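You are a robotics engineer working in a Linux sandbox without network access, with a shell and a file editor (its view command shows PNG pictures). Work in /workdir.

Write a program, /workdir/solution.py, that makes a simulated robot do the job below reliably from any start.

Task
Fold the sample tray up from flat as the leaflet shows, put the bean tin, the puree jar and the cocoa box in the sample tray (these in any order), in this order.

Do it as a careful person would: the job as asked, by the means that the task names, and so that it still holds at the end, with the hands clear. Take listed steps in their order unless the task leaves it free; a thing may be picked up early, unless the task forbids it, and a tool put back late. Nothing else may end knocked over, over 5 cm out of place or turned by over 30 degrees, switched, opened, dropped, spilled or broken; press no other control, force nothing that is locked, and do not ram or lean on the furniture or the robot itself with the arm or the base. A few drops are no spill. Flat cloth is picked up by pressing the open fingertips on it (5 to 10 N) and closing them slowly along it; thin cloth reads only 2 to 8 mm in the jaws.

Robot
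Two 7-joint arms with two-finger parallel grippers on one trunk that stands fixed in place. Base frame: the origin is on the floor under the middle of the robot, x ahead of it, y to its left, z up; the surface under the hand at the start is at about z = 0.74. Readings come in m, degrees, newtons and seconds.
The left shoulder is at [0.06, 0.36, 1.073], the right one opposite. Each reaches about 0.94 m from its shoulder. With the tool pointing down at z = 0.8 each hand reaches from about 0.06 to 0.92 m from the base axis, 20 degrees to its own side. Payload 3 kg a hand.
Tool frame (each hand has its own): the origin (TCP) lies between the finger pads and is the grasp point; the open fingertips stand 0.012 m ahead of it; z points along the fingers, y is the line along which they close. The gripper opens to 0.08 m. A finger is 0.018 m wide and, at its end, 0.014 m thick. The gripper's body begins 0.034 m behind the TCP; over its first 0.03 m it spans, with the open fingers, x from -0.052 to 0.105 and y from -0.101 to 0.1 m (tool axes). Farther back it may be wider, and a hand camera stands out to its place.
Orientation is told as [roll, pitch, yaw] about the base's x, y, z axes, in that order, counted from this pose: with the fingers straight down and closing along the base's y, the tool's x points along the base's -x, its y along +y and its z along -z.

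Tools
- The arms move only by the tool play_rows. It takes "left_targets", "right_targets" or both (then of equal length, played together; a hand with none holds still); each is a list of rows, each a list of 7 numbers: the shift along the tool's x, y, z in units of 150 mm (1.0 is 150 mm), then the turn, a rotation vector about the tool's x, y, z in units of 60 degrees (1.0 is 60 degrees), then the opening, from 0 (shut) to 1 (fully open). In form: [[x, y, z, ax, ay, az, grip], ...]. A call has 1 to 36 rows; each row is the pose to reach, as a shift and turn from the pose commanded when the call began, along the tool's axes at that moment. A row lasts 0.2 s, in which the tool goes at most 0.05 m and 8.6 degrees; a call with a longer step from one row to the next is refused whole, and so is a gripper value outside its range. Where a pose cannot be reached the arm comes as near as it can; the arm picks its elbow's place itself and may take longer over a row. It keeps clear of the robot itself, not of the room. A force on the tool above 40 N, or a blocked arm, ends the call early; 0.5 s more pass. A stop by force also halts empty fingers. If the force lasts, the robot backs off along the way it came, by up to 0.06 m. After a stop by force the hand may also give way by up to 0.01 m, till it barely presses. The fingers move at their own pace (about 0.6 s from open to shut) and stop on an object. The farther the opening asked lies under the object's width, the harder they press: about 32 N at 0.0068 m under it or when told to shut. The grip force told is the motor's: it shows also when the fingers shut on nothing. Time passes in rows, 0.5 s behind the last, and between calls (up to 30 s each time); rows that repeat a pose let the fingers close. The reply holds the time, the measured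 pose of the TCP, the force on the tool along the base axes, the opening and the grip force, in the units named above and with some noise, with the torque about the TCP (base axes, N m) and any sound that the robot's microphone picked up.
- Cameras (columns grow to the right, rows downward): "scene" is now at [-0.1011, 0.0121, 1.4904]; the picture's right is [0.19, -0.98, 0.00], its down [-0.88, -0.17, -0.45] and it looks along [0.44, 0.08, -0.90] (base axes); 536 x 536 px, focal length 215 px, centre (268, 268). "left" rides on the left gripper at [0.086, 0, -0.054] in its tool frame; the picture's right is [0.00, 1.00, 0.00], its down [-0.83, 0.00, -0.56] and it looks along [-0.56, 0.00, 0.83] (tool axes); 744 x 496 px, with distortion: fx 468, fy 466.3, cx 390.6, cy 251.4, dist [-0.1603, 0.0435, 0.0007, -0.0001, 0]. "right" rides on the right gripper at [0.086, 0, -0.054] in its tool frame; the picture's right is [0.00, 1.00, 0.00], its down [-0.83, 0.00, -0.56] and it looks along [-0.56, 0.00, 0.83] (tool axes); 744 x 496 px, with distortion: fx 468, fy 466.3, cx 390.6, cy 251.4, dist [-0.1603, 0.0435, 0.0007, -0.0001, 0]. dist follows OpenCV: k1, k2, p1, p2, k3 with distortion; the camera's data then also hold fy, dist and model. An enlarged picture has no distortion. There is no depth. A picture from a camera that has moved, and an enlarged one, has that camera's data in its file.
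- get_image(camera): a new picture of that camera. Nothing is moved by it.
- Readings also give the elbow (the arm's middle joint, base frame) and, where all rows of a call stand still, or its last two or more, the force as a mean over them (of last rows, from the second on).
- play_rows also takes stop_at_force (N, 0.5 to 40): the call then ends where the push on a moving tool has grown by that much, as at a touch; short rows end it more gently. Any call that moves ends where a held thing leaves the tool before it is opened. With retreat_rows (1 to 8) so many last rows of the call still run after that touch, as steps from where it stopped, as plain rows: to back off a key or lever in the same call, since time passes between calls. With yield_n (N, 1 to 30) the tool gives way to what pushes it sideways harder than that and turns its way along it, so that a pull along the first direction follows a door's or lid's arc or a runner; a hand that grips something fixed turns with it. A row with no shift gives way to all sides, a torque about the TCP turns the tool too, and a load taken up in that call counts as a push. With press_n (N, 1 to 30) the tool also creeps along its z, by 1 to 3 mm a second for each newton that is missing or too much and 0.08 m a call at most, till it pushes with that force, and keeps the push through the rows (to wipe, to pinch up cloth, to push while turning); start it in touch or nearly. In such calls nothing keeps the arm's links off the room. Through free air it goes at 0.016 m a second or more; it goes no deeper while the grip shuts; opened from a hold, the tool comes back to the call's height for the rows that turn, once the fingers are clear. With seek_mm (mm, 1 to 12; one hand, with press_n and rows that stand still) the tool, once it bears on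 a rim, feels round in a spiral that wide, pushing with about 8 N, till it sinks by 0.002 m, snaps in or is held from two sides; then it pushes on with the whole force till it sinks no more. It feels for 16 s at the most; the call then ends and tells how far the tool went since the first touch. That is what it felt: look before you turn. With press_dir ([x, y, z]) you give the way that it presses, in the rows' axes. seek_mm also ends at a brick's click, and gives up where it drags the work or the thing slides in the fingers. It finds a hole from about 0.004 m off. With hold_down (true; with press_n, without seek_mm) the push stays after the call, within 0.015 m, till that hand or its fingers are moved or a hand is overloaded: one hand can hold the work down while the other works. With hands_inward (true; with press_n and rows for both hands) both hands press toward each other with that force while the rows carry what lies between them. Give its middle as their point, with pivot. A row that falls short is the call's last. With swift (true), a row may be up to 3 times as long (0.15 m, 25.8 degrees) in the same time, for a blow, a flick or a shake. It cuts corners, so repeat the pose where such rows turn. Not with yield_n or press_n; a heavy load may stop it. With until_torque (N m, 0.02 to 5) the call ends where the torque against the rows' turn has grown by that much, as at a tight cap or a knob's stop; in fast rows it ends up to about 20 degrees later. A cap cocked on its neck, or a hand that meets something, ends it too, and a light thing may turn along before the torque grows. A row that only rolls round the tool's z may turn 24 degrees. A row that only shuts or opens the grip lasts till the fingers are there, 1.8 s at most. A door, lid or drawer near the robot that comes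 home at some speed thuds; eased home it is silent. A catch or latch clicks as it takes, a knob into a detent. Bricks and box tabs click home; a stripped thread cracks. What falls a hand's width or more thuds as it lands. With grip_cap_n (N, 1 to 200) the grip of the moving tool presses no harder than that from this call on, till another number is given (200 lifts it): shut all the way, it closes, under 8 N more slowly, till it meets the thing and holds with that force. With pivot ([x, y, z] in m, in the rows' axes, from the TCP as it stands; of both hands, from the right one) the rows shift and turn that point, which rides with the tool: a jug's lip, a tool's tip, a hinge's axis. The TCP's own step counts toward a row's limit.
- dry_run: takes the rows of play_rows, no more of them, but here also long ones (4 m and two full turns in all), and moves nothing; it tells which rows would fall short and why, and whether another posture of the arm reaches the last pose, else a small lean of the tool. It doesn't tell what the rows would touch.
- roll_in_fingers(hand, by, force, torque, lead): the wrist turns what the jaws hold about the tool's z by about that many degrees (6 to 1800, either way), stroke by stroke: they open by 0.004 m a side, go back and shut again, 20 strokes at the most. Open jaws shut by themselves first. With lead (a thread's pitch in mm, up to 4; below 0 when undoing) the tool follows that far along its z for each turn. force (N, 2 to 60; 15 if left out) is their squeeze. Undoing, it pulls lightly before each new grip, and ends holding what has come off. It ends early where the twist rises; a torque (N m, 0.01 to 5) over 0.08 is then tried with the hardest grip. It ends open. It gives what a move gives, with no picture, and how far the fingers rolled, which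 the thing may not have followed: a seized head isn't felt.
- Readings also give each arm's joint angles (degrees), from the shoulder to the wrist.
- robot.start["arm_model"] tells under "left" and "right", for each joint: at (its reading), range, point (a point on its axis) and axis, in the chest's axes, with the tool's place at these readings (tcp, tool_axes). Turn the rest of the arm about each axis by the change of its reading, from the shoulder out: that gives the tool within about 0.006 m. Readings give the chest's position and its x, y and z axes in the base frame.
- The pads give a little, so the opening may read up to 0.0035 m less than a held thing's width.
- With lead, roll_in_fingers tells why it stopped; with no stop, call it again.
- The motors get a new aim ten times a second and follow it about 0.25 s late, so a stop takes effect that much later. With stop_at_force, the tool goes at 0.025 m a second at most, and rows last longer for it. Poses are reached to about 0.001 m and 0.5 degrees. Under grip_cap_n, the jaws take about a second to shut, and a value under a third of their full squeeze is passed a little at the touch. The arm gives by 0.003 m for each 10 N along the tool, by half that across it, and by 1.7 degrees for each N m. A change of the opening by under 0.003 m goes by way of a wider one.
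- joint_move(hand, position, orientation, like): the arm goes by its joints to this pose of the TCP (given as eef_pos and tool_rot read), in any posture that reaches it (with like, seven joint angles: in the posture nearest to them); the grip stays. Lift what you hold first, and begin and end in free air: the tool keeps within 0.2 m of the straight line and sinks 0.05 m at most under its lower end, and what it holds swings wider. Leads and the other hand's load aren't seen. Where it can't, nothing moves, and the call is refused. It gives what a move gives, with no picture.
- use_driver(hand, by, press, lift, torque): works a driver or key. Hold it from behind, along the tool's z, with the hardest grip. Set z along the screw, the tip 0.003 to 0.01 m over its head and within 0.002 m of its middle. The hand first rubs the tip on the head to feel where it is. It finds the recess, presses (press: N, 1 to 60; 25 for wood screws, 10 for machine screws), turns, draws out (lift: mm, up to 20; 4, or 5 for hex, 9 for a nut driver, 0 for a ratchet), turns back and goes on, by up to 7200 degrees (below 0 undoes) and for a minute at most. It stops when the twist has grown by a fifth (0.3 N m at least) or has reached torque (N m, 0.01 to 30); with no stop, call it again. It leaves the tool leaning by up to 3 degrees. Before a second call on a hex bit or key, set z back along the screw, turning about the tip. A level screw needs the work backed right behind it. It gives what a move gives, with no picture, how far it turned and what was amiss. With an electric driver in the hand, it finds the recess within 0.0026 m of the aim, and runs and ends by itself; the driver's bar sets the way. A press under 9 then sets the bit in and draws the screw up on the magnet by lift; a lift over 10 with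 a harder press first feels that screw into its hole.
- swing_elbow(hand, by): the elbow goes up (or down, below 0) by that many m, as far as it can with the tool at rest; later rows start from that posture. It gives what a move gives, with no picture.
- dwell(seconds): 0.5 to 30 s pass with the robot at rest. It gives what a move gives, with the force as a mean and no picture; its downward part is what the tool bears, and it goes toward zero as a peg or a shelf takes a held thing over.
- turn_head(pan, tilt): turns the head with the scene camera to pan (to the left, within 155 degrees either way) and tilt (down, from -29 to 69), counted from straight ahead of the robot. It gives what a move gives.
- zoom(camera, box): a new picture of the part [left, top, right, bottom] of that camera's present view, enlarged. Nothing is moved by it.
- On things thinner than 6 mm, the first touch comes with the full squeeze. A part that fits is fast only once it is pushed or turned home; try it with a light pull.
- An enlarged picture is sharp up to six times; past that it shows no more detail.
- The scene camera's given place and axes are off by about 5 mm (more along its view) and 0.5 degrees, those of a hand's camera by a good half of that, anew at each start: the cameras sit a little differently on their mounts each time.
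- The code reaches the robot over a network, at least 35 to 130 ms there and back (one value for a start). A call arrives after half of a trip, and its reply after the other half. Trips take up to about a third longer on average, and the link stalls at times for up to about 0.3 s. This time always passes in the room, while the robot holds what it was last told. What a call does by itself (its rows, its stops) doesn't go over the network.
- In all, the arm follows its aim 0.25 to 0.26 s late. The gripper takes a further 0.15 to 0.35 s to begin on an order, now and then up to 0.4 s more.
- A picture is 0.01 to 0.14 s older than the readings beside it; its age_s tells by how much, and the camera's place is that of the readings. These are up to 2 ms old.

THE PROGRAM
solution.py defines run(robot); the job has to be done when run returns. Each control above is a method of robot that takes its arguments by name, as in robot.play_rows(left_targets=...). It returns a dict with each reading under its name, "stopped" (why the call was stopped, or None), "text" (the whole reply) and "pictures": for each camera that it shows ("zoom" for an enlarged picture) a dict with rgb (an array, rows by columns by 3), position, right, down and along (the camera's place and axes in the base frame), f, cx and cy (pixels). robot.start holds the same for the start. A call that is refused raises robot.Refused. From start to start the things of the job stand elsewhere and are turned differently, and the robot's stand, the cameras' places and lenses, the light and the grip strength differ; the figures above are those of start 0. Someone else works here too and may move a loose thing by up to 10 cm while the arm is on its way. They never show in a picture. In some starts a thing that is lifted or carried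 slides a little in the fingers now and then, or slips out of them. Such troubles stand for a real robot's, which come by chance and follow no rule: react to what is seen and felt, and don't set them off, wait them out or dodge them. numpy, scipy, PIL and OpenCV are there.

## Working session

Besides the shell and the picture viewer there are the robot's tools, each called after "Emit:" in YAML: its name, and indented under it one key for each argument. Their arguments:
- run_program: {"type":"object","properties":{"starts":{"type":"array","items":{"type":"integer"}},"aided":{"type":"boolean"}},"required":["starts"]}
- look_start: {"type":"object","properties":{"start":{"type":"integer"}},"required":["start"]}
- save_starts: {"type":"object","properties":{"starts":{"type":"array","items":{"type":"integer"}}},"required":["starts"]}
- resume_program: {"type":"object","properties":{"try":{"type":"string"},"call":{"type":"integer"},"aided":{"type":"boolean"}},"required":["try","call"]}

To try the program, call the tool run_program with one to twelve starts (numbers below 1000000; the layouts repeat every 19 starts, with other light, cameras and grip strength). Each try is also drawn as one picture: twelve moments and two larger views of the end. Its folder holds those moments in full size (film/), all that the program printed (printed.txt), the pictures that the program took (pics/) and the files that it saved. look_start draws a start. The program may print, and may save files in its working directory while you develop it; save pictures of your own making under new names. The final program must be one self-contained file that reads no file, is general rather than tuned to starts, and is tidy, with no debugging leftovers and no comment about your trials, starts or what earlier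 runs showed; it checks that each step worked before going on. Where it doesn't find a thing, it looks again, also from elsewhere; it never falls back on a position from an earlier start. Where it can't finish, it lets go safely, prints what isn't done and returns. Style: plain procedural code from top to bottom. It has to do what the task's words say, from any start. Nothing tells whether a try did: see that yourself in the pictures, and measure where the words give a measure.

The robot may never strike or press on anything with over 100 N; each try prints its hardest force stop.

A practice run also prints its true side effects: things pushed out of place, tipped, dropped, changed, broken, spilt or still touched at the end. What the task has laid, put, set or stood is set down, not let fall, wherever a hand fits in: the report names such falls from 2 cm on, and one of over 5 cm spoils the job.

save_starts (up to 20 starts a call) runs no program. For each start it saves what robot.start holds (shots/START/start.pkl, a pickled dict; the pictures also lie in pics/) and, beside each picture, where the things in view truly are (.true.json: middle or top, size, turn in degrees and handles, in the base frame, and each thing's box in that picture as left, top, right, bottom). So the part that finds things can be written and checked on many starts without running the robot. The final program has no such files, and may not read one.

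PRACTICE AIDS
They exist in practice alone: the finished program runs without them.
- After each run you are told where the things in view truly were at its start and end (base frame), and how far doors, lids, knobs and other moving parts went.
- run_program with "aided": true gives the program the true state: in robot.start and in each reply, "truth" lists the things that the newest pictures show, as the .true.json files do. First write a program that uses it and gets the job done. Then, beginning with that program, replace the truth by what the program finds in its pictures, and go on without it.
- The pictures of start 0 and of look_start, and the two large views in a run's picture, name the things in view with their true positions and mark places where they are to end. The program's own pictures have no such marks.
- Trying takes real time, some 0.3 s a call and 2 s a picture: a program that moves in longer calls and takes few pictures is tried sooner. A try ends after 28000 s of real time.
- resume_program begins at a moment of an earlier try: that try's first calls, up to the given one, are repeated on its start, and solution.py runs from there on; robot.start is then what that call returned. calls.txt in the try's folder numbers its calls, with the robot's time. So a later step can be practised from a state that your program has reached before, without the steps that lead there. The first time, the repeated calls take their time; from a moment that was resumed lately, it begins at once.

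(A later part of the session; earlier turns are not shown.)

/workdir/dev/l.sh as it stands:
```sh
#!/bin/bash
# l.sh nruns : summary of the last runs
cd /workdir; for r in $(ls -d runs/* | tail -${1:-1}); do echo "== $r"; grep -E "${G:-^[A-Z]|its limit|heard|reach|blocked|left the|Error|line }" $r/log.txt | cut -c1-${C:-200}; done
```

Emit:
run_program:
  starts: [19]
  aided: true

```text
start 19: the program ran to its end; ended at 538 s after 227 calls; force stops 3, the hardest at 40 N; side effects: none; picture: runs/041_start19/film.png
truly, at the start (base frame, m): sample tray middle [0.496, 0.041, 0.741], turned 84.0 degrees; bean tin middle [0.476, 0.354, 0.765], turned 27.0 degrees; sample tray inside top [0.492, 0.041, 0.742], turned 84.0 degrees; puree jar middle [0.576, -0.257, 0.764], turned 158.0 degrees; cocoa box middle [0.36, -0.274, 0.763], turned -75.0 degrees; sample tray left inner wall middle [0.474, -0.154, 0.741], turned to 0.0 degrees (shut 90.0, open 0.0); sample tray left wall top middle [0.478, -0.123, 0.741], turned to 0.0 degrees (shut 90.0, open 0.0); sample tray right inner wall middle [0.517, 0.235, 0.741], turned to 0.0 degrees (shut 90.0, open 0.0); sample tray left outer wall middle [0.481, -0.093, 0.741], turned to 0.0 degrees (shut 90.0, open 0.0); sample tray right wall top middle [0.514, 0.205, 0.741], turned to 0.0 degrees (shut 90.0, open 0.0); sample tray right front ear middle [0.602, 0.163, 0.741], turned to 0.0 degrees (shut 90.0, open 0.0); sample tray right outer wall middle [0.51, 0.175, 0.741], turned to 0.0 degrees (shut 90.0, open 0.0); sample tray left front ear middle [0.574, -0.101, 0.741], turned to 0.0 degrees (shut 90.0, open 0.0); sample tray left back ear middle [0.389, -0.081, 0.741], turned to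 0.0 degrees (shut 90.0, open 0.0); sample tray right back ear middle [0.418, 0.183, 0.741], turned to 0.0 degrees (shut 90.0, open 0.0); sample tray front wall middle [0.59, 0.031, 0.741], turned to 0.0 degrees (shut 90.0, open 0.0)
truly, at the end (base frame, m): sample tray middle [0.43, 0.014, 0.741], turned 88.0 degrees; bean tin middle [0.476, 0.44, 0.765], turned 27.0 degrees; sample tray inside top [0.426, 0.014, 0.742], turned 88.0 degrees; puree jar middle [0.595, -0.35, 0.764], turned 158.0 degrees; cocoa box middle [0.517, -0.43, 0.763], turned -75.0 degrees; sample tray right inner wall middle [0.437, 0.207, 0.753], turned to 26.1 degrees (shut 90.0, open 0.0); sample tray left inner wall middle [0.422, -0.174, 0.761], turned to 43.0 degrees (shut 90.0, open 0.0)
truly, parts that move: sample tray left inner wall turns from 90 (shut) to 0 (open) degrees: 0 at the start, 0 to 91.6 on the way, 43 at the end; sample tray left wall top turns from 90 (shut) to 0 (open) degrees: 0 at the start, -0.7 to 11.6 on the way, 0.4 at the end; sample tray right inner wall turns from 90 (shut) to 0 (open) degrees: 0 at the start, 0 to 53.8 on the way, 26.1 at the end; sample tray left outer wall turns from 90 (shut) to 0 (open) degrees: 0 at the start, -0.1 to 1.9 on the way, -0 at the end; sample tray right wall top turns from 90 (shut) to 0 (open) degrees: 0 at the start, -0.7 to 5.8 on the way, -0.1 at the end; sample tray right front ear turns from 90 (shut) to 0 (open) degrees: 0 at the start, -14.2 to 140.1 on the way, 77.9 at the end; sample tray right outer wall turns from 90 (shut) to 0 (open) degrees: 0 at the start, 0 to 0.1 on the way, 0 at the end; sample tray left front ear turns from 90 (shut) to 0 (open) degrees: 0 at the start, -14.2 to 145.1 on the way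, 92.6 at the end
Raising a long wall: stopped in row 3 (left hand): the force on the tool passed its limit at 40 N (the readings are from after the stop); the commanded pose is now the measured one.
Stopped: stopped in row 5 (left hand): the force on the tool passed its limit at 40 N (the readings are from after the stop); the commanded pose is now the measured one.
```

```bash
cd /workdir; dev/l.sh
```

```text
== runs/041_start19
SURVEY 6 [492.5 42.9 -6.6] box [356 -271 16] e-4,3,1 tin [474 356 0] e-2,2 jar [572 -255 0] e-4,2 edge [246.6 0.0 -0.2] 429.7
SURVEY 10 [492.6 42.9 -6.6] box [356 -271 16] e-4,3,1 tin [474 356 0] e-2,2 jar [572 -254 0] e-4,3 edge [246.6 0.0 -0.2] 429.7
GRASP 15 box [363 -274 16] e3,1,1 right yaw 16.0 gap 50.9
#17 set_down<bring r [61.0 -378.3 19.7] F [0.1 -0.9 -0.2] g50.9 stopped in row 10 (right hand): F changed by as much as was asked; the commanded pose now lies on the row's line as far along as the too
DONE carry 19 None
SURVEY 24 [492.5 42.9 -6.6] box [501 -336 16] e-5,5,1 tin [474 356 0] e-2,2 jar [572 -254 0] e-4,3 edge [246.6 0.0 -0.2] 429.7
GRASP 29 tin [480 354 0] e4,-1 left yaw 0.0 gap 50.1
#31 set_down<bring l [-58.6 393.7 18.5] F [-0.1 -0.0 0.4] g50.1 stopped in row 11 (left hand): F changed by as much as was asked; the commanded pose now lies on the row's line as far along as the tool
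DONE carry 33 None
SURVEY 38 [492.5 42.9 -6.1] box [501 -336 17] e-5,5,2 tin [474 442 0] e-2,2 jar [572 -255 0] e-4,2 edge [246.6 0.0 -0.2] 429.7
GRASP 43 jar [580 -257 0] e4,-0 right yaw 0.0 gap 45.4
#45 set_down<bring r [149.6 -378.6 20.6] F [-0.4 0.2 0.5] g45.4 stopped in row 12 (right hand): F changed by as much as was asked; the commanded pose now lies on the row's line as far along as the too
DONE carry 47 None
SURVEY 52 [492.4 42.8 -6.2] box [501 -336 16] e-5,5,1 tin [474 442 0] e-2,2 jar [591 -347 0] e-4,3 edge [246.6 0.0 -0.2] 429.7
#54 touch_down<slide l [0.4 112.5 2.4] F [-0.2 -0.4 0.3] g79.9 stopped in row 6 (left hand): F changed by as much as was asked; the commanded pose now lies on the row's line as far along as the tool g
#55 touch_down<slide r [0.5 -111.4 2.2] F [-0.4 -0.0 -0.5] g79.9 stopped in row 8 (right hand): F changed by as much as was asked; the commanded pose now lies on the row's line as far along as the too
DONE slide 60 None
SURVEY 66 [415.3 2.2 -1.6] box [501 -336 16] e-5,5,1 tin [474 442 0] e-2,2 jar [591 -347 0] e-4,3 edge [246.6 0.0 -0.2] 429.7
INSPECT 68 [422.3 0.2 -1.4] [0 0 0 0 0 0 0] TRUE [418 0 -1.0] 
#70 touch_down<crease_long_wall r [-148.3 -67.1 0.1] F [0.9 -0.4 0.6] g2.4 stopped in row 14 (right hand): F passed its limit at 40 N (the readings are from after the stop); the commanded pose is now 
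#72 touch_down<crease_long_wall r [-148.2 -67.3 0.3] F [-0.4 -0.3 1.0] g0.3 stopped in row 7 (right hand): F changed by as much as was asked; the commanded pose now lies on the row's line as far along
#74 touch_down<hold_down l [-2.0 100.6 2.5] F [-0.8 0.2 1.4] g79.9 stopped in row 8 (left hand): F changed by as much as was asked; the commanded pose now lies on the row's line as far along as the to
#80 meet_edge<crease_long_wall r [-139.1 -67.9 0.7] F [-0.9 -0.6 0.9] g0.3 stopped in row 3 (left hand): F passed its limit at 40 N (the readings are from after the stop); the commanded pose is now th
RAISE crease_long_wall stopped in row 3 (left hand): the force on the tool passed its limit at 40 N (the readings are from after the stop); the commanded pose is now the measured one
INSPECT 82 [424.3 0.2 -0.9] [0 0 0 0 0 0 0] TRUE [420 0 -1.0] 
SURVEY 87 [417.3 2.6 -1.2] box [501 -336 16] e-5,5,1 tin [474 442 0] e-2,2 jar [591 -347 0] e-4,3 edge [246.6 0.0 -0.2] 429.7
INSPECT 89 [424.3 0.1 -0.9] [0 0 0 0 0 0 0] TRUE [420 0 -1.0] 
#91 touch_down<crease_long_wall r [-147.9 -64.7 0.4] F [-0.1 1.4 -0.2] g0.1 stopped in row 11 (right hand): F changed by as much as was asked; the commanded pose now lies on the row's line as far alon
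#93 touch_down<hold_down l [0.5 100.4 2.4] F [-0.1 -0.3 1.8] g80.0 stopped in row 7 (left hand): F changed by as much as was asked; the commanded pose now lies on the row's line as far along as the to
DONE crease_long_wall 106 None
INSPECT 109 [423.6 -0.9 -0.2] [100 4 0 0 0 0 0] TRUE [425 -1 0.0] bw=86
SURVEY 114 [421.4 1.6 -0.1] box [501 -336 16] e-5,5,1 tin [474 442 0] e-2,2 jar [591 -347 0] e-4,3 edge [246.6 0.0 -0.2] 429.7
INSPECT 116 [424.4 -0.9 -0.1] [100 3 0 0 0 0 0] TRUE [425 -1 0.0] bw=86
#118 touch_down<crease_long_wall r [148.4 -64.8 0.4] F [-0.3 -0.1 1.2] g0.0 stopped in row 11 (right hand): F changed by as much as was asked; the commanded pose now lies on the row's line as far alon
#120 touch_down<hold_down l [-0.7 100.6 2.4] F [0.3 0.4 0.3] g80.0 stopped in row 8 (left hand): F changed by as much as was asked; the commanded pose now lies on the row's line as far along as the to
DONE crease_long_wall 138 None
INSPECT 141 [427.0 -1.4 -0.6] [88 90 0 0 0 0 0] TRUE [424 -2 -1.0] bw=86 fw=86
SURVEY 146 [420.7 0.2 -0.3] box [501 -336 16] e-5,5,1 tin [474 442 0] e-2,2 jar [591 -347 0] e-4,3 edge [246.6 0.0 -0.2] 429.7
INSPECT 148 [423.7 -1.3 -0.8] [100 86 0 0 0 0 0] TRUE [424 -2 -1.0] bw=86 fw=86
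#150 touch_down<hold_down l [-0.0 186.0 2.6] F [-0.5 -0.5 -0.1] g80.0 stopped in row 7 (left hand): F changed by as much as was asked; the commanded pose now lies on the row's line as far along as the
INSPECT 162 [428.2 4.7 2.4] [89 75 0 87 87 0 0] TRUE [435 6 3.0] bw=76 fw=82 lbe=94 lfe=86
#164 touch_down<hold_down r [-0.3 -186.3 2.4] F [0.1 -0.4 0.0] g79.8 stopped in row 6 (right hand): F changed by as much as was asked; the commanded pose now lies on the row's line as far along as the
SURVEY 179 [439.0 6.9 1.3] box [501 -336 16] e-5,5,1 tin [474 442 0] e-2,2 jar [591 -347 0] e-4,3 edge [246.6 0.0 -0.2] 429.7
GRASP 184 box [509 -340 16] e3,1,0 right yaw 15.5 gap 51.1
#186 set_down<bring r [71.0 -438.3 20.3] F [0.3 0.1 -0.4] g51.1 stopped in row 10 (right hand): F changed by as much as was asked; the commanded pose now lies on the row's line as far along as the too
DONE carry 188 None
SURVEY 193 [438.1 6.1 0.8] box [511 -425 16] e-6,5,1 tin [474 442 0] e-2,2 jar [591 -347 0] e-4,3 edge [246.6 0.0 -0.2] 429.7
INSPECT 195 [444.1 4.1 0.8] [82 86 0 87 87 87 87] TRUE [441 4 1.0] bw=78 fw=83 lbe=94 lfe=86 rbe=96 rfe=83
#198 touch_down<lift_flaps l [1.2 285.7 0.5] F [0.2 0.3 1.4] g79.7 stopped in row 13 (left hand): F changed by as much as was asked; the commanded pose now lies on the row's line as far along as the t
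#200 touch_down<lift_flaps r [-0.9 -285.7 0.3] F [-0.4 -0.4 0.8] g79.9 stopped in row 15 (right hand): F changed by as much as was asked; the commanded pose now lies on the row's line as far along as 
DONE lift_flaps 210 None
#226 press_tabs<close_ends l [0.8 102.9 2.3] F [-1.0 1.9 1.1] g2.3 r [-0.2 -103.5 2.2] F [0.9 -1.4 0.5] g2.6 stopped in row 5 (left hand): F passed its limit at 40 N (the readings are from after the s
RAISE press_tabs stopped in row 5 (left hand): the force on the tool passed its limit at 40 N (the readings are from after the stop); the commanded pose is now the measured one
END 227 cpu 14.6
```

```bash
cd /workdir; ls; ls runs | tail -5; wc -l src/*.py dev/*; cat dev/b.sh dev/l.sh dev/wrap.py
```

```text
__pycache__
dev
pics
runs
shots
solution.py
src
start0
tab.py
037_start13
038_start19
039_start19
040_start13
041_start19
  114 src/a_head.py
  218 src/b_vision.py
  154 src/c_motion.py
  470 src/d_job.py
    8 dev/b.sh
   18 dev/e1.py
    3 dev/e10.py
   11 dev/e11.py
    9 dev/e12.py
    6 dev/e12b.py
   27 dev/e13.py
   17 dev/e14.py
   29 dev/e2.py
   29 dev/e3.py
   17 dev/e4.py
   12 dev/e5.py
   36 dev/e6.py
   26 dev/e7.py
   15 dev/e8.py
   17 dev/e9.py
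   71 dev/f2.py
   36 dev/fold.py
    3 dev/l.sh
  153 dev/lib.py
    2 dev/mk.sh
   18 dev/mont.py
   21 dev/rect.py
    2 dev/show.sh
   19 dev/vt.py
   59 dev/wrap.py
   31 dev/x1.py
 1651 total
#!/bin/bash
# b.sh [final | extra.py [state.pkl]]
cd /workdir; cat src/a_head.py src/b_vision.py src/c_motion.py src/d_job.py > solution.py
if [ "$1" != final ]; then cat dev/wrap.py >> solution.py
 if [ -n "$2" ]; then python3 -c "
import sys,base64,zlib;print('import base64,zlib;STATE=_pk.loads(zlib.decompress(base64.b64decode(%r)))'%base64.b64encode(zlib.compress(open(sys.argv[1],'rb').read())))" $2 >> solution.py; fi
 if [ -n "$1" ]; then cat $1 >> solution.py; fi; fi
python3 -m py_compile solution.py
#!/bin/bash
# l.sh nruns : summary of the last runs
cd /workdir; for r in $(ls -d runs/* | tail -${1:-1}); do echo "== $r"; grep -E "${G:-^[A-Z]|its limit|heard|reach|blocked|left the|Error|line }" $r/log.txt | cut -c1-${C:-200}; done


# ---- dev wrapper
import sys as _sys, pickle as _pk, traceback as _tb, time as _time
_LOG=open('log.txt','w');_S={'n':0,'T':{},'bot':None}
def _log(*a): print(' '.join(str(np.round(x,1).tolist() if isinstance(x,(np.ndarray,float)) else x) for x in a).replace(', ',' '),file=_LOG,flush=True)
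class _Proxy:
    def __init__(s,r): s._r=r;s.start=r.start;s.Refused=r.Refused
    def __getattr__(s,name):
        def f(**k):
            fr=_sys._getframe(1);st=[]
            while fr and fr.f_code.co_name!='run':
                if 'bot' in fr.f_locals:_S['bot']=fr.f_locals['bot']
                st.append(fr.f_code.co_name);fr=fr.f_back
            b=_S['bot'];r=getattr(s._r,name)(**k);_S['n']+=1;m=[f"#{_S['n']}",'<'.join([x for x in st if x not in('play','look','w')][:2])]
            t=r.get('truth')
            if t:
                for x in (t['things'] if isinstance(t,dict) else t):_S['T'][x['name']]=x
            if name in('play_rows','dwell'):
                o=SimpleNamespace(reading=r,tray=b.tray)
                for h in SIDES:
                    if h+'_targets' in k or name=='dwell':m+=[h[0],to_frame(b.tray,measured(o,h)[0]),'F',force(o,h),'g%.1f'%finger_gap(o,h)]
                m+=[l.replace('the force on the tool','F')[:200] for l in r['text'].split('\n') if not l.startswith(('t:','left_','right_','chest','head','left joints','right joints','stops so far'))]
                m.append('t%.0f'%r['t'])
            else:m+=[name,k.get('camera','')]
            _log(*m);return r
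        return f
def _true():
    T=_S['T']
    if 'sample tray' not in T:return ''
    t=T['sample tray'];sh=lambda n:''.join(w[0] for w in n.split()[2:])
    return 'TRUE '+str([round(t['centre'][0]*1e3),round(t['centre'][1]*1e3),t['yaw']%180-90])+' '+' '.join(f"{sh(n)}={t['now']:.0f}" for n,t in sorted(T.items()) if abs(t.get('now',0))>1.5)
def _after(name,fn):
    g=globals()[name]
    def w(*a,**k):
        try:r=g(*a,**k)
        except Exception as e:_log('RAISE',name,e);raise
        fn(r,*a);return r
    globals()[name]=w
def _err(n,f):
    t=_S['T'].get(n)
    return n.split()[1]+' '+('NONE' if f is None else str(np.round(f).astype(int).tolist())+('' if not t else ' e%.0f,%.0f'%(f[0]-t['centre'][0]*1e3,f[1]-t['centre'][1]*1e3)+(',%.0f'%wrap(f[2]-t['yaw']+90,180) if n=='cocoa box' else '')+(' TILT%.0f'%t['tilt'] if t['tilt']>3 else '')))
def _save(b): _pk.dump({k:v for k,v in vars(b).items() if k not in('robot','reading','table')}|{'table':b.table and {k:(np.packbits(v>0) if k in('top','bare') else v) for k,v in vars(b.table).items()}},open(f"state{_S['n']}.pkl",'wb'))
_after('survey',lambda r,b:(_log('SURVEY',_S['n'],b.tray,*[_err(n,f) for n,f in b.things.items()],'edge',b.table.edge,float(b.table.depth))))
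_after('inspect',lambda r,b,*a:(_log('INSPECT',_S['n'],b.tray,[round(float(v)) for v in b.folds.values()],_true()),_save(b)))
_after('grasp',lambda r,b,n,h,*a:_log('GRASP',_S['n'],_err(n,b.things[n]),h,'yaw',float(b.aim[h][3]),'gap',finger_gap(b,h)))
for _n in('slide','crease_long_wall','lift_flaps','press_tabs','carry'):_after(_n,lambda r,*a,_n=_n:_log('DONE',_n,_S['n'],r))
_run=run
def run(robot):
    try:
        (globals().get('main') or _run)(_Proxy(robot))
    except Exception:_log('CRASH',_tb.format_exc())
    _log('END',_S['n'],'cpu',_time.process_time())
def _resume(robot,st):
    b=SimpleNamespace(**st);b.robot=robot;b.reading=robot.start if 'left_eef_pos' in robot.start else None
    t=dict(b.table)
    for k in('top','bare'):t[k]=np.unpackbits(t[k])[:len(PLAN_XS)*len(PLAN_YS)].reshape(len(PLAN_XS),-1)
    b.table=SimpleNamespace(**t);_S['bot']=b
    return b
```

```bash
cd /workdir; cat src/a_head.py src/c_motion.py
```

```text
"""Fold the sample tray up from its flat blank, then put the tin, the jar and the box in it.

Lengths are in mm and angles in degrees; heights count from the table top.
A frame is (x, y, yaw) on the table. The tray's frame has x across the tray, away from
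the robot, and y along it. A hand's pose is (x, y, z, yaw, tilt, grip), where x, y, z is
the point midway between the fingertips.
"""
from types import SimpleNamespace

import cv2
import numpy as np
from scipy.spatial.transform import Rotation

TABLE_TOP = np.array([0.0, 0.0, 740.0])
FINGERS_DOWN = np.diag([-1.0, 1.0, -1.0])
TCP_TO_TIPS = np.array([0.0, 0.0, 12.0])
TIPS_TO_CAMERA = np.array([86.0, 0.0, -66.0])
SIDES = {"left": 1, "right": -1}
NEAR, FAR = -1, 1
EARS = [(side, end) for end in (-1, 1) for side in (FAR, NEAR)]

# The blank: creases and free edges, measured from its middle.
WALL_CREASE, WALL_HEIGHT = 66.0, 57.0
EAR_CREASE, END_CREASE, KNEE, FLAP_EDGE = 103.5, 106.0, 163.0, 223.0

# For each thing: its size and its place along the tray.
THINGS = {
    "cocoa box": SimpleNamespace(length=52, width=36, height=46, place=0),
    "bean tin": SimpleNamespace(length=51, width=51, height=50, place=57),
    "puree jar": SimpleNamespace(length=46, width=46, height=49, place=-56),
}


class Trouble(Exception):
    """A step did not go as planned."""


# ---------------------------------------------------------------- geometry

def cos(angle):
    return np.cos(np.radians(angle))


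def sin(angle):
    return np.sin(np.radians(angle))


def wrap(angle, period):
    return (angle + period / 2) % period - period / 2


def to_world(frame, points):
    """Points (x, y, ...) of a frame, in the robot's coordinates."""
    out = np.array(points, float)
    x, y = out[..., 0].copy(), out[..., 1].copy()
    out[..., 0] = frame[0] + cos(frame[2]) * x - sin(frame[2]) * y
    out[..., 1] = frame[1] + sin(frame[2]) * x + cos(frame[2]) * y
    return out


def to_frame(frame, points):
    out = np.array(points, float)
    out[..., :2] -= frame[:2]
    return to_world((0, 0, -frame[2]), out)


def rectangle(x0, x1, y0, y1, z):
    return np.array([(x0, y0, z), (x1, y0, z), (x1, y1, z), (x0, y1, z)], float)


def grid(xs, ys, z):
    x, y = np.meshgrid(xs, ys, indexing="ij")
    return np.stack([x, y, np.full(x.shape, z)], -1).astype(float)


def distance_to_area(points, frame, x0, x1, y0, y1):
    """How far points lie from a rectangle given in a frame; below zero inside it."""
    local = to_frame(frame, points)
    dx = np.maximum(x0 - local[..., 0], local[..., 0] - x1)
    dy = np.maximum(y0 - local[..., 1], local[..., 1] - y1)
    return np.hypot(np.maximum(dx, 0), np.maximum(dy, 0)) + np.minimum(np.maximum(dx, dy), 0)


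def wall_points(side, wall, up, y, inward=0.0):
    """Points of a long wall standing at an angle: up the wall, along it, and off its inner face."""
    up, y, inward = np.broadcast_arrays(up, y, inward)
    return np.stack([side * (WALL_CREASE + up * cos(wall) - inward * sin(wall)), y,
                     1.5 + up * sin(wall) + inward * cos(wall)], -1)


def ear_points(side, end, wall, ear, up, out):
    out = np.array(out, float)
    return wall_points(side, wall, up, end * (EAR_CREASE + out * cos(ear)), out * sin(ear))


def tray_panels(folds):
    """The card's panels in the tray's frame, for the given state of its folds."""
    panels = [rectangle(-WALL_CREASE, WALL_CREASE, -END_CREASE, END_CREASE, 1.5)]
    for side in (NEAR, FAR):
        panels.append(wall_points(side, folds[side], [0, 0, WALL_HEIGHT, WALL_HEIGHT],
                                  EAR_CREASE * np.array([-1, 1, 1, -1])))
    for side, end in EARS:
        panels.append(ear_points(side, end, folds[side], folds[side, end],
                                 [1.5, 55, 52, 38, 1.5], [0, 0, 36.5, 61.5, 61.5]))
    for end in (-1, 1):
        up, width = np.array([0, 0, 1, 1]) * (KNEE - END_CREASE), WALL_CREASE * np.array([-1, 1, 1, -1])
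        panels.append(np.stack([width, end * (END_CREASE + up * cos(folds["ends"])),
                                1.5 + up * sin(folds["ends"])], -1))
        if folds["ends"] == 0:
            panels.append(np.array([(-63, end * KNEE, 1.5), (63, end * KNEE, 1.5),
                                    (60.5, end * FLAP_EDGE, 1.5), (-60.5, end * FLAP_EDGE, 1.5)]))
    return panels


# ---------------------------------------------------------------- moving the hands

TRAVEL_HEIGHT = 120
SHOULDERS = {hand: np.array([60.0, side * 360.0]) for hand, side in SIDES.items()}
PARKED = {hand: np.array([360, side * 480, 320, 0, 0, 1.0]) for hand, side in SIDES.items()}
# With the fingers straight down, a hand works between these distances from its shoulder.
NEAREST, FARTHEST = 275, 780


def orientation(yaw, tilt):
    return Rotation.from_euler("yz", [tilt, yaw], degrees=True).as_matrix() @ FINGERS_DOWN


def pose_in(frame, x, y, z, yaw, grip, tilt=0):
    return np.array([*to_world(frame, (x, y, z)), frame[2] + yaw, tilt, grip])


def measured(bot, hand):
    """Where a hand's fingertips are, and its axes."""
    axes = Rotation.from_euler("xyz", bot.reading[hand + "_tool_rot"], degrees=True).as_matrix() @ FINGERS_DOWN
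    return np.array(bot.reading[hand + "_eef_pos"]) * 1000 - TABLE_TOP + axes @ TCP_TO_TIPS, axes


def force(bot, hand):
    """The force on a hand, along the tray's axes."""
    return to_world((0, 0, -bot.tray[2]), bot.reading[hand + "_force"])


def finger_gap(bot, hand):
    return bot.reading[hand + "_finger_gap"] * 1000


def take_measured_pose(bot, hand):
    """After a stop the robot counts its rows from where the hand is."""
    tips, axes = measured(bot, hand)
    yaw = np.degrees(np.arctan2(-axes[1, 0], -axes[0, 0]))
    aim = bot.aim[hand]
    bot.aim[hand] = np.array([*tips, aim[3] + wrap(yaw - aim[3], 360), np.degrees(np.arcsin(axes[2, 0])), aim[5]])
    bot.origin[hand] = (tips - axes @ TCP_TO_TIPS, axes)


def shifted(bot, hand, dx=0.0, dy=0.0, dz=0.0, grip=None):
    """A hand's present aim, shifted along the tray's axes."""
    pose = bot.aim[hand].copy()
    pose[:3] += to_world((0, 0, bot.tray[2]), (dx, dy, dz))
    pose[5] = pose[5] if grip is None else grip
    return pose


def note(bot, reply):
    bot.reading = reply
    bot.clicks += sum(line.count("click") for line in reply["text"].splitlines() if line.startswith("heard"))


def play(bot, paths, step=40.0, rest=1, **options):
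    """Move hands together along lists of poses, by `step` a row at most.

    A straight descent may be given stop_at_force; the result tells whether a touch ended it.
    """
    rows = {hand: [bot.aim[hand]] for hand in paths}
    for poses in zip(*paths.values()):
        changes = {hand: pose - rows[hand][-1] for hand, pose in zip(paths, poses)}
        count = int(np.ceil(max(max(np.linalg.norm(c[:3]) / step, np.hypot(c[3], c[4]) / 7.5, 1.0)
                                for c in changes.values()) - 1e-6))
        for hand, pose in zip(paths, poses):
            rows[hand] += [pose - changes[hand] * (1, 1, 1, 1, 1, 0) * k / count for k in reversed(range(count))]
    rows = {hand: poses[1:] + poses[-1:] * rest for hand, poses in rows.items()}
    for first in range(0, len(next(iter(rows.values()))), 36):
        targets, origins = {}, {}
        for hand in paths:
            start, start_axes = bot.origin[hand]
            targets[hand + "_targets"] = []
            for pose in rows[hand][first:first + 36]:
                axes = orientation(pose[3], pose[4])
                origins[hand] = (pose[:3] - axes @ TCP_TO_TIPS, axes)
                shift = start_axes.T @ (origins[hand][0] - start) / 150
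                turn = np.degrees(Rotation.from_matrix(start_axes.T @ axes).as_rotvec()) / 60
                targets[hand + "_targets"].append([*shift.tolist(), *turn.tolist(), float(pose[5])])
        note(bot, bot.robot.play_rows(**targets, **options))
        for hand in paths:
            bot.aim[hand], bot.origin[hand] = rows[hand][first:first + 36][-1], origins[hand]
        stopped, short = bot.reading["stopped"], "out of reach" in bot.reading["text"]
        if stopped and "as much as was asked" in stopped:
            for hand in paths:
                bot.aim[hand][2] = measured(bot, hand)[0][2]
                bot.origin[hand] = (bot.aim[hand][:3] - origins[hand][1] @ TCP_TO_TIPS, origins[hand][1])
            return True
        if stopped or short:
            for hand in paths:
                take_measured_pose(bot, hand)
            raise Trouble(stopped or "a pose is out of reach")
    return False


def detour(hand, start, goal):
    """A pose on the way from start to goal that keeps the hand far enough from its shoulder."""
    way = np.linspace(start, goal, 13)[2:-2]
    distances = np.linalg.norm(way[:, :2] - SHOULDERS[hand], axis=1)
    pose, distance = way[distances.argmin()], distances.min()
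    if distance < NEAREST + 10:
        pose[:2] = SHOULDERS[hand] + (pose[:2] - SHOULDERS[hand]) * (NEAREST + 35) / distance
    pose[5] = goal[5]
    return pose


def travel(bot, goals):
    """Bring hands to poses by way of a height that clears the tray and the things."""
    paths = {}
    for hand, goal in goals.items():
        up, over = bot.aim[hand].copy(), goal.copy()
        up[2], over[2] = max(up[2], TRAVEL_HEIGHT), max(over[2], TRAVEL_HEIGHT)
        paths[hand] = [up, detour(hand, up, over), over, goal]
    play(bot, paths, rest=3)
    for hand in goals:
        if np.linalg.norm(measured(bot, hand)[0] - bot.aim[hand][:3]) > 3:
            take_measured_pose(bot, hand)
            play(bot, {hand: [goals[hand]]})


def park(bot):
    """Both hands high and to the sides, out of the head camera's way."""
    goals = {hand: pose for hand, pose in PARKED.items() if np.linalg.norm(pose - bot.aim[hand]) > 10}
    if goals:
        travel(bot, goals)


def touch_down(bot, hand, step=0.6):
    """Lower a hand from a few mm above the table until its fingertips touch."""
    for _ in range(3):
        try:
            if play(bot, {hand: [shifted(bot, hand, dz=-bot.aim[hand][2] - 8)]}, step, 0, stop_at_force=3):
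                if measured(bot, hand)[0][2] < 4:
                    return
            else:
                break
        except Trouble:
            play(bot, {hand: [shifted(bot, hand, dz=3)]}, rest=4)
    raise Trouble("the fingertips did not find the table")


def hold_down(bot, hand, newtons):
    """Pin the card to the table with the fingertips, until this hand moves again."""
    touch_down(bot, hand, 1.0)
    rows = [[0.0] * 6 + [float(bot.aim[hand][5])]] * 8
    note(bot, bot.robot.play_rows(**{hand + "_targets": rows}, press_n=newtons, hold_down=True))
    take_measured_pose(bot, hand)
    if bot.reading["stopped"] or force(bot, hand)[2] < 0.4 * newtons:
        raise Trouble("the card is not held down")


def look(bot, camera):
    return prepare(bot.robot.get_image(camera=camera)["pictures"][camera])
```

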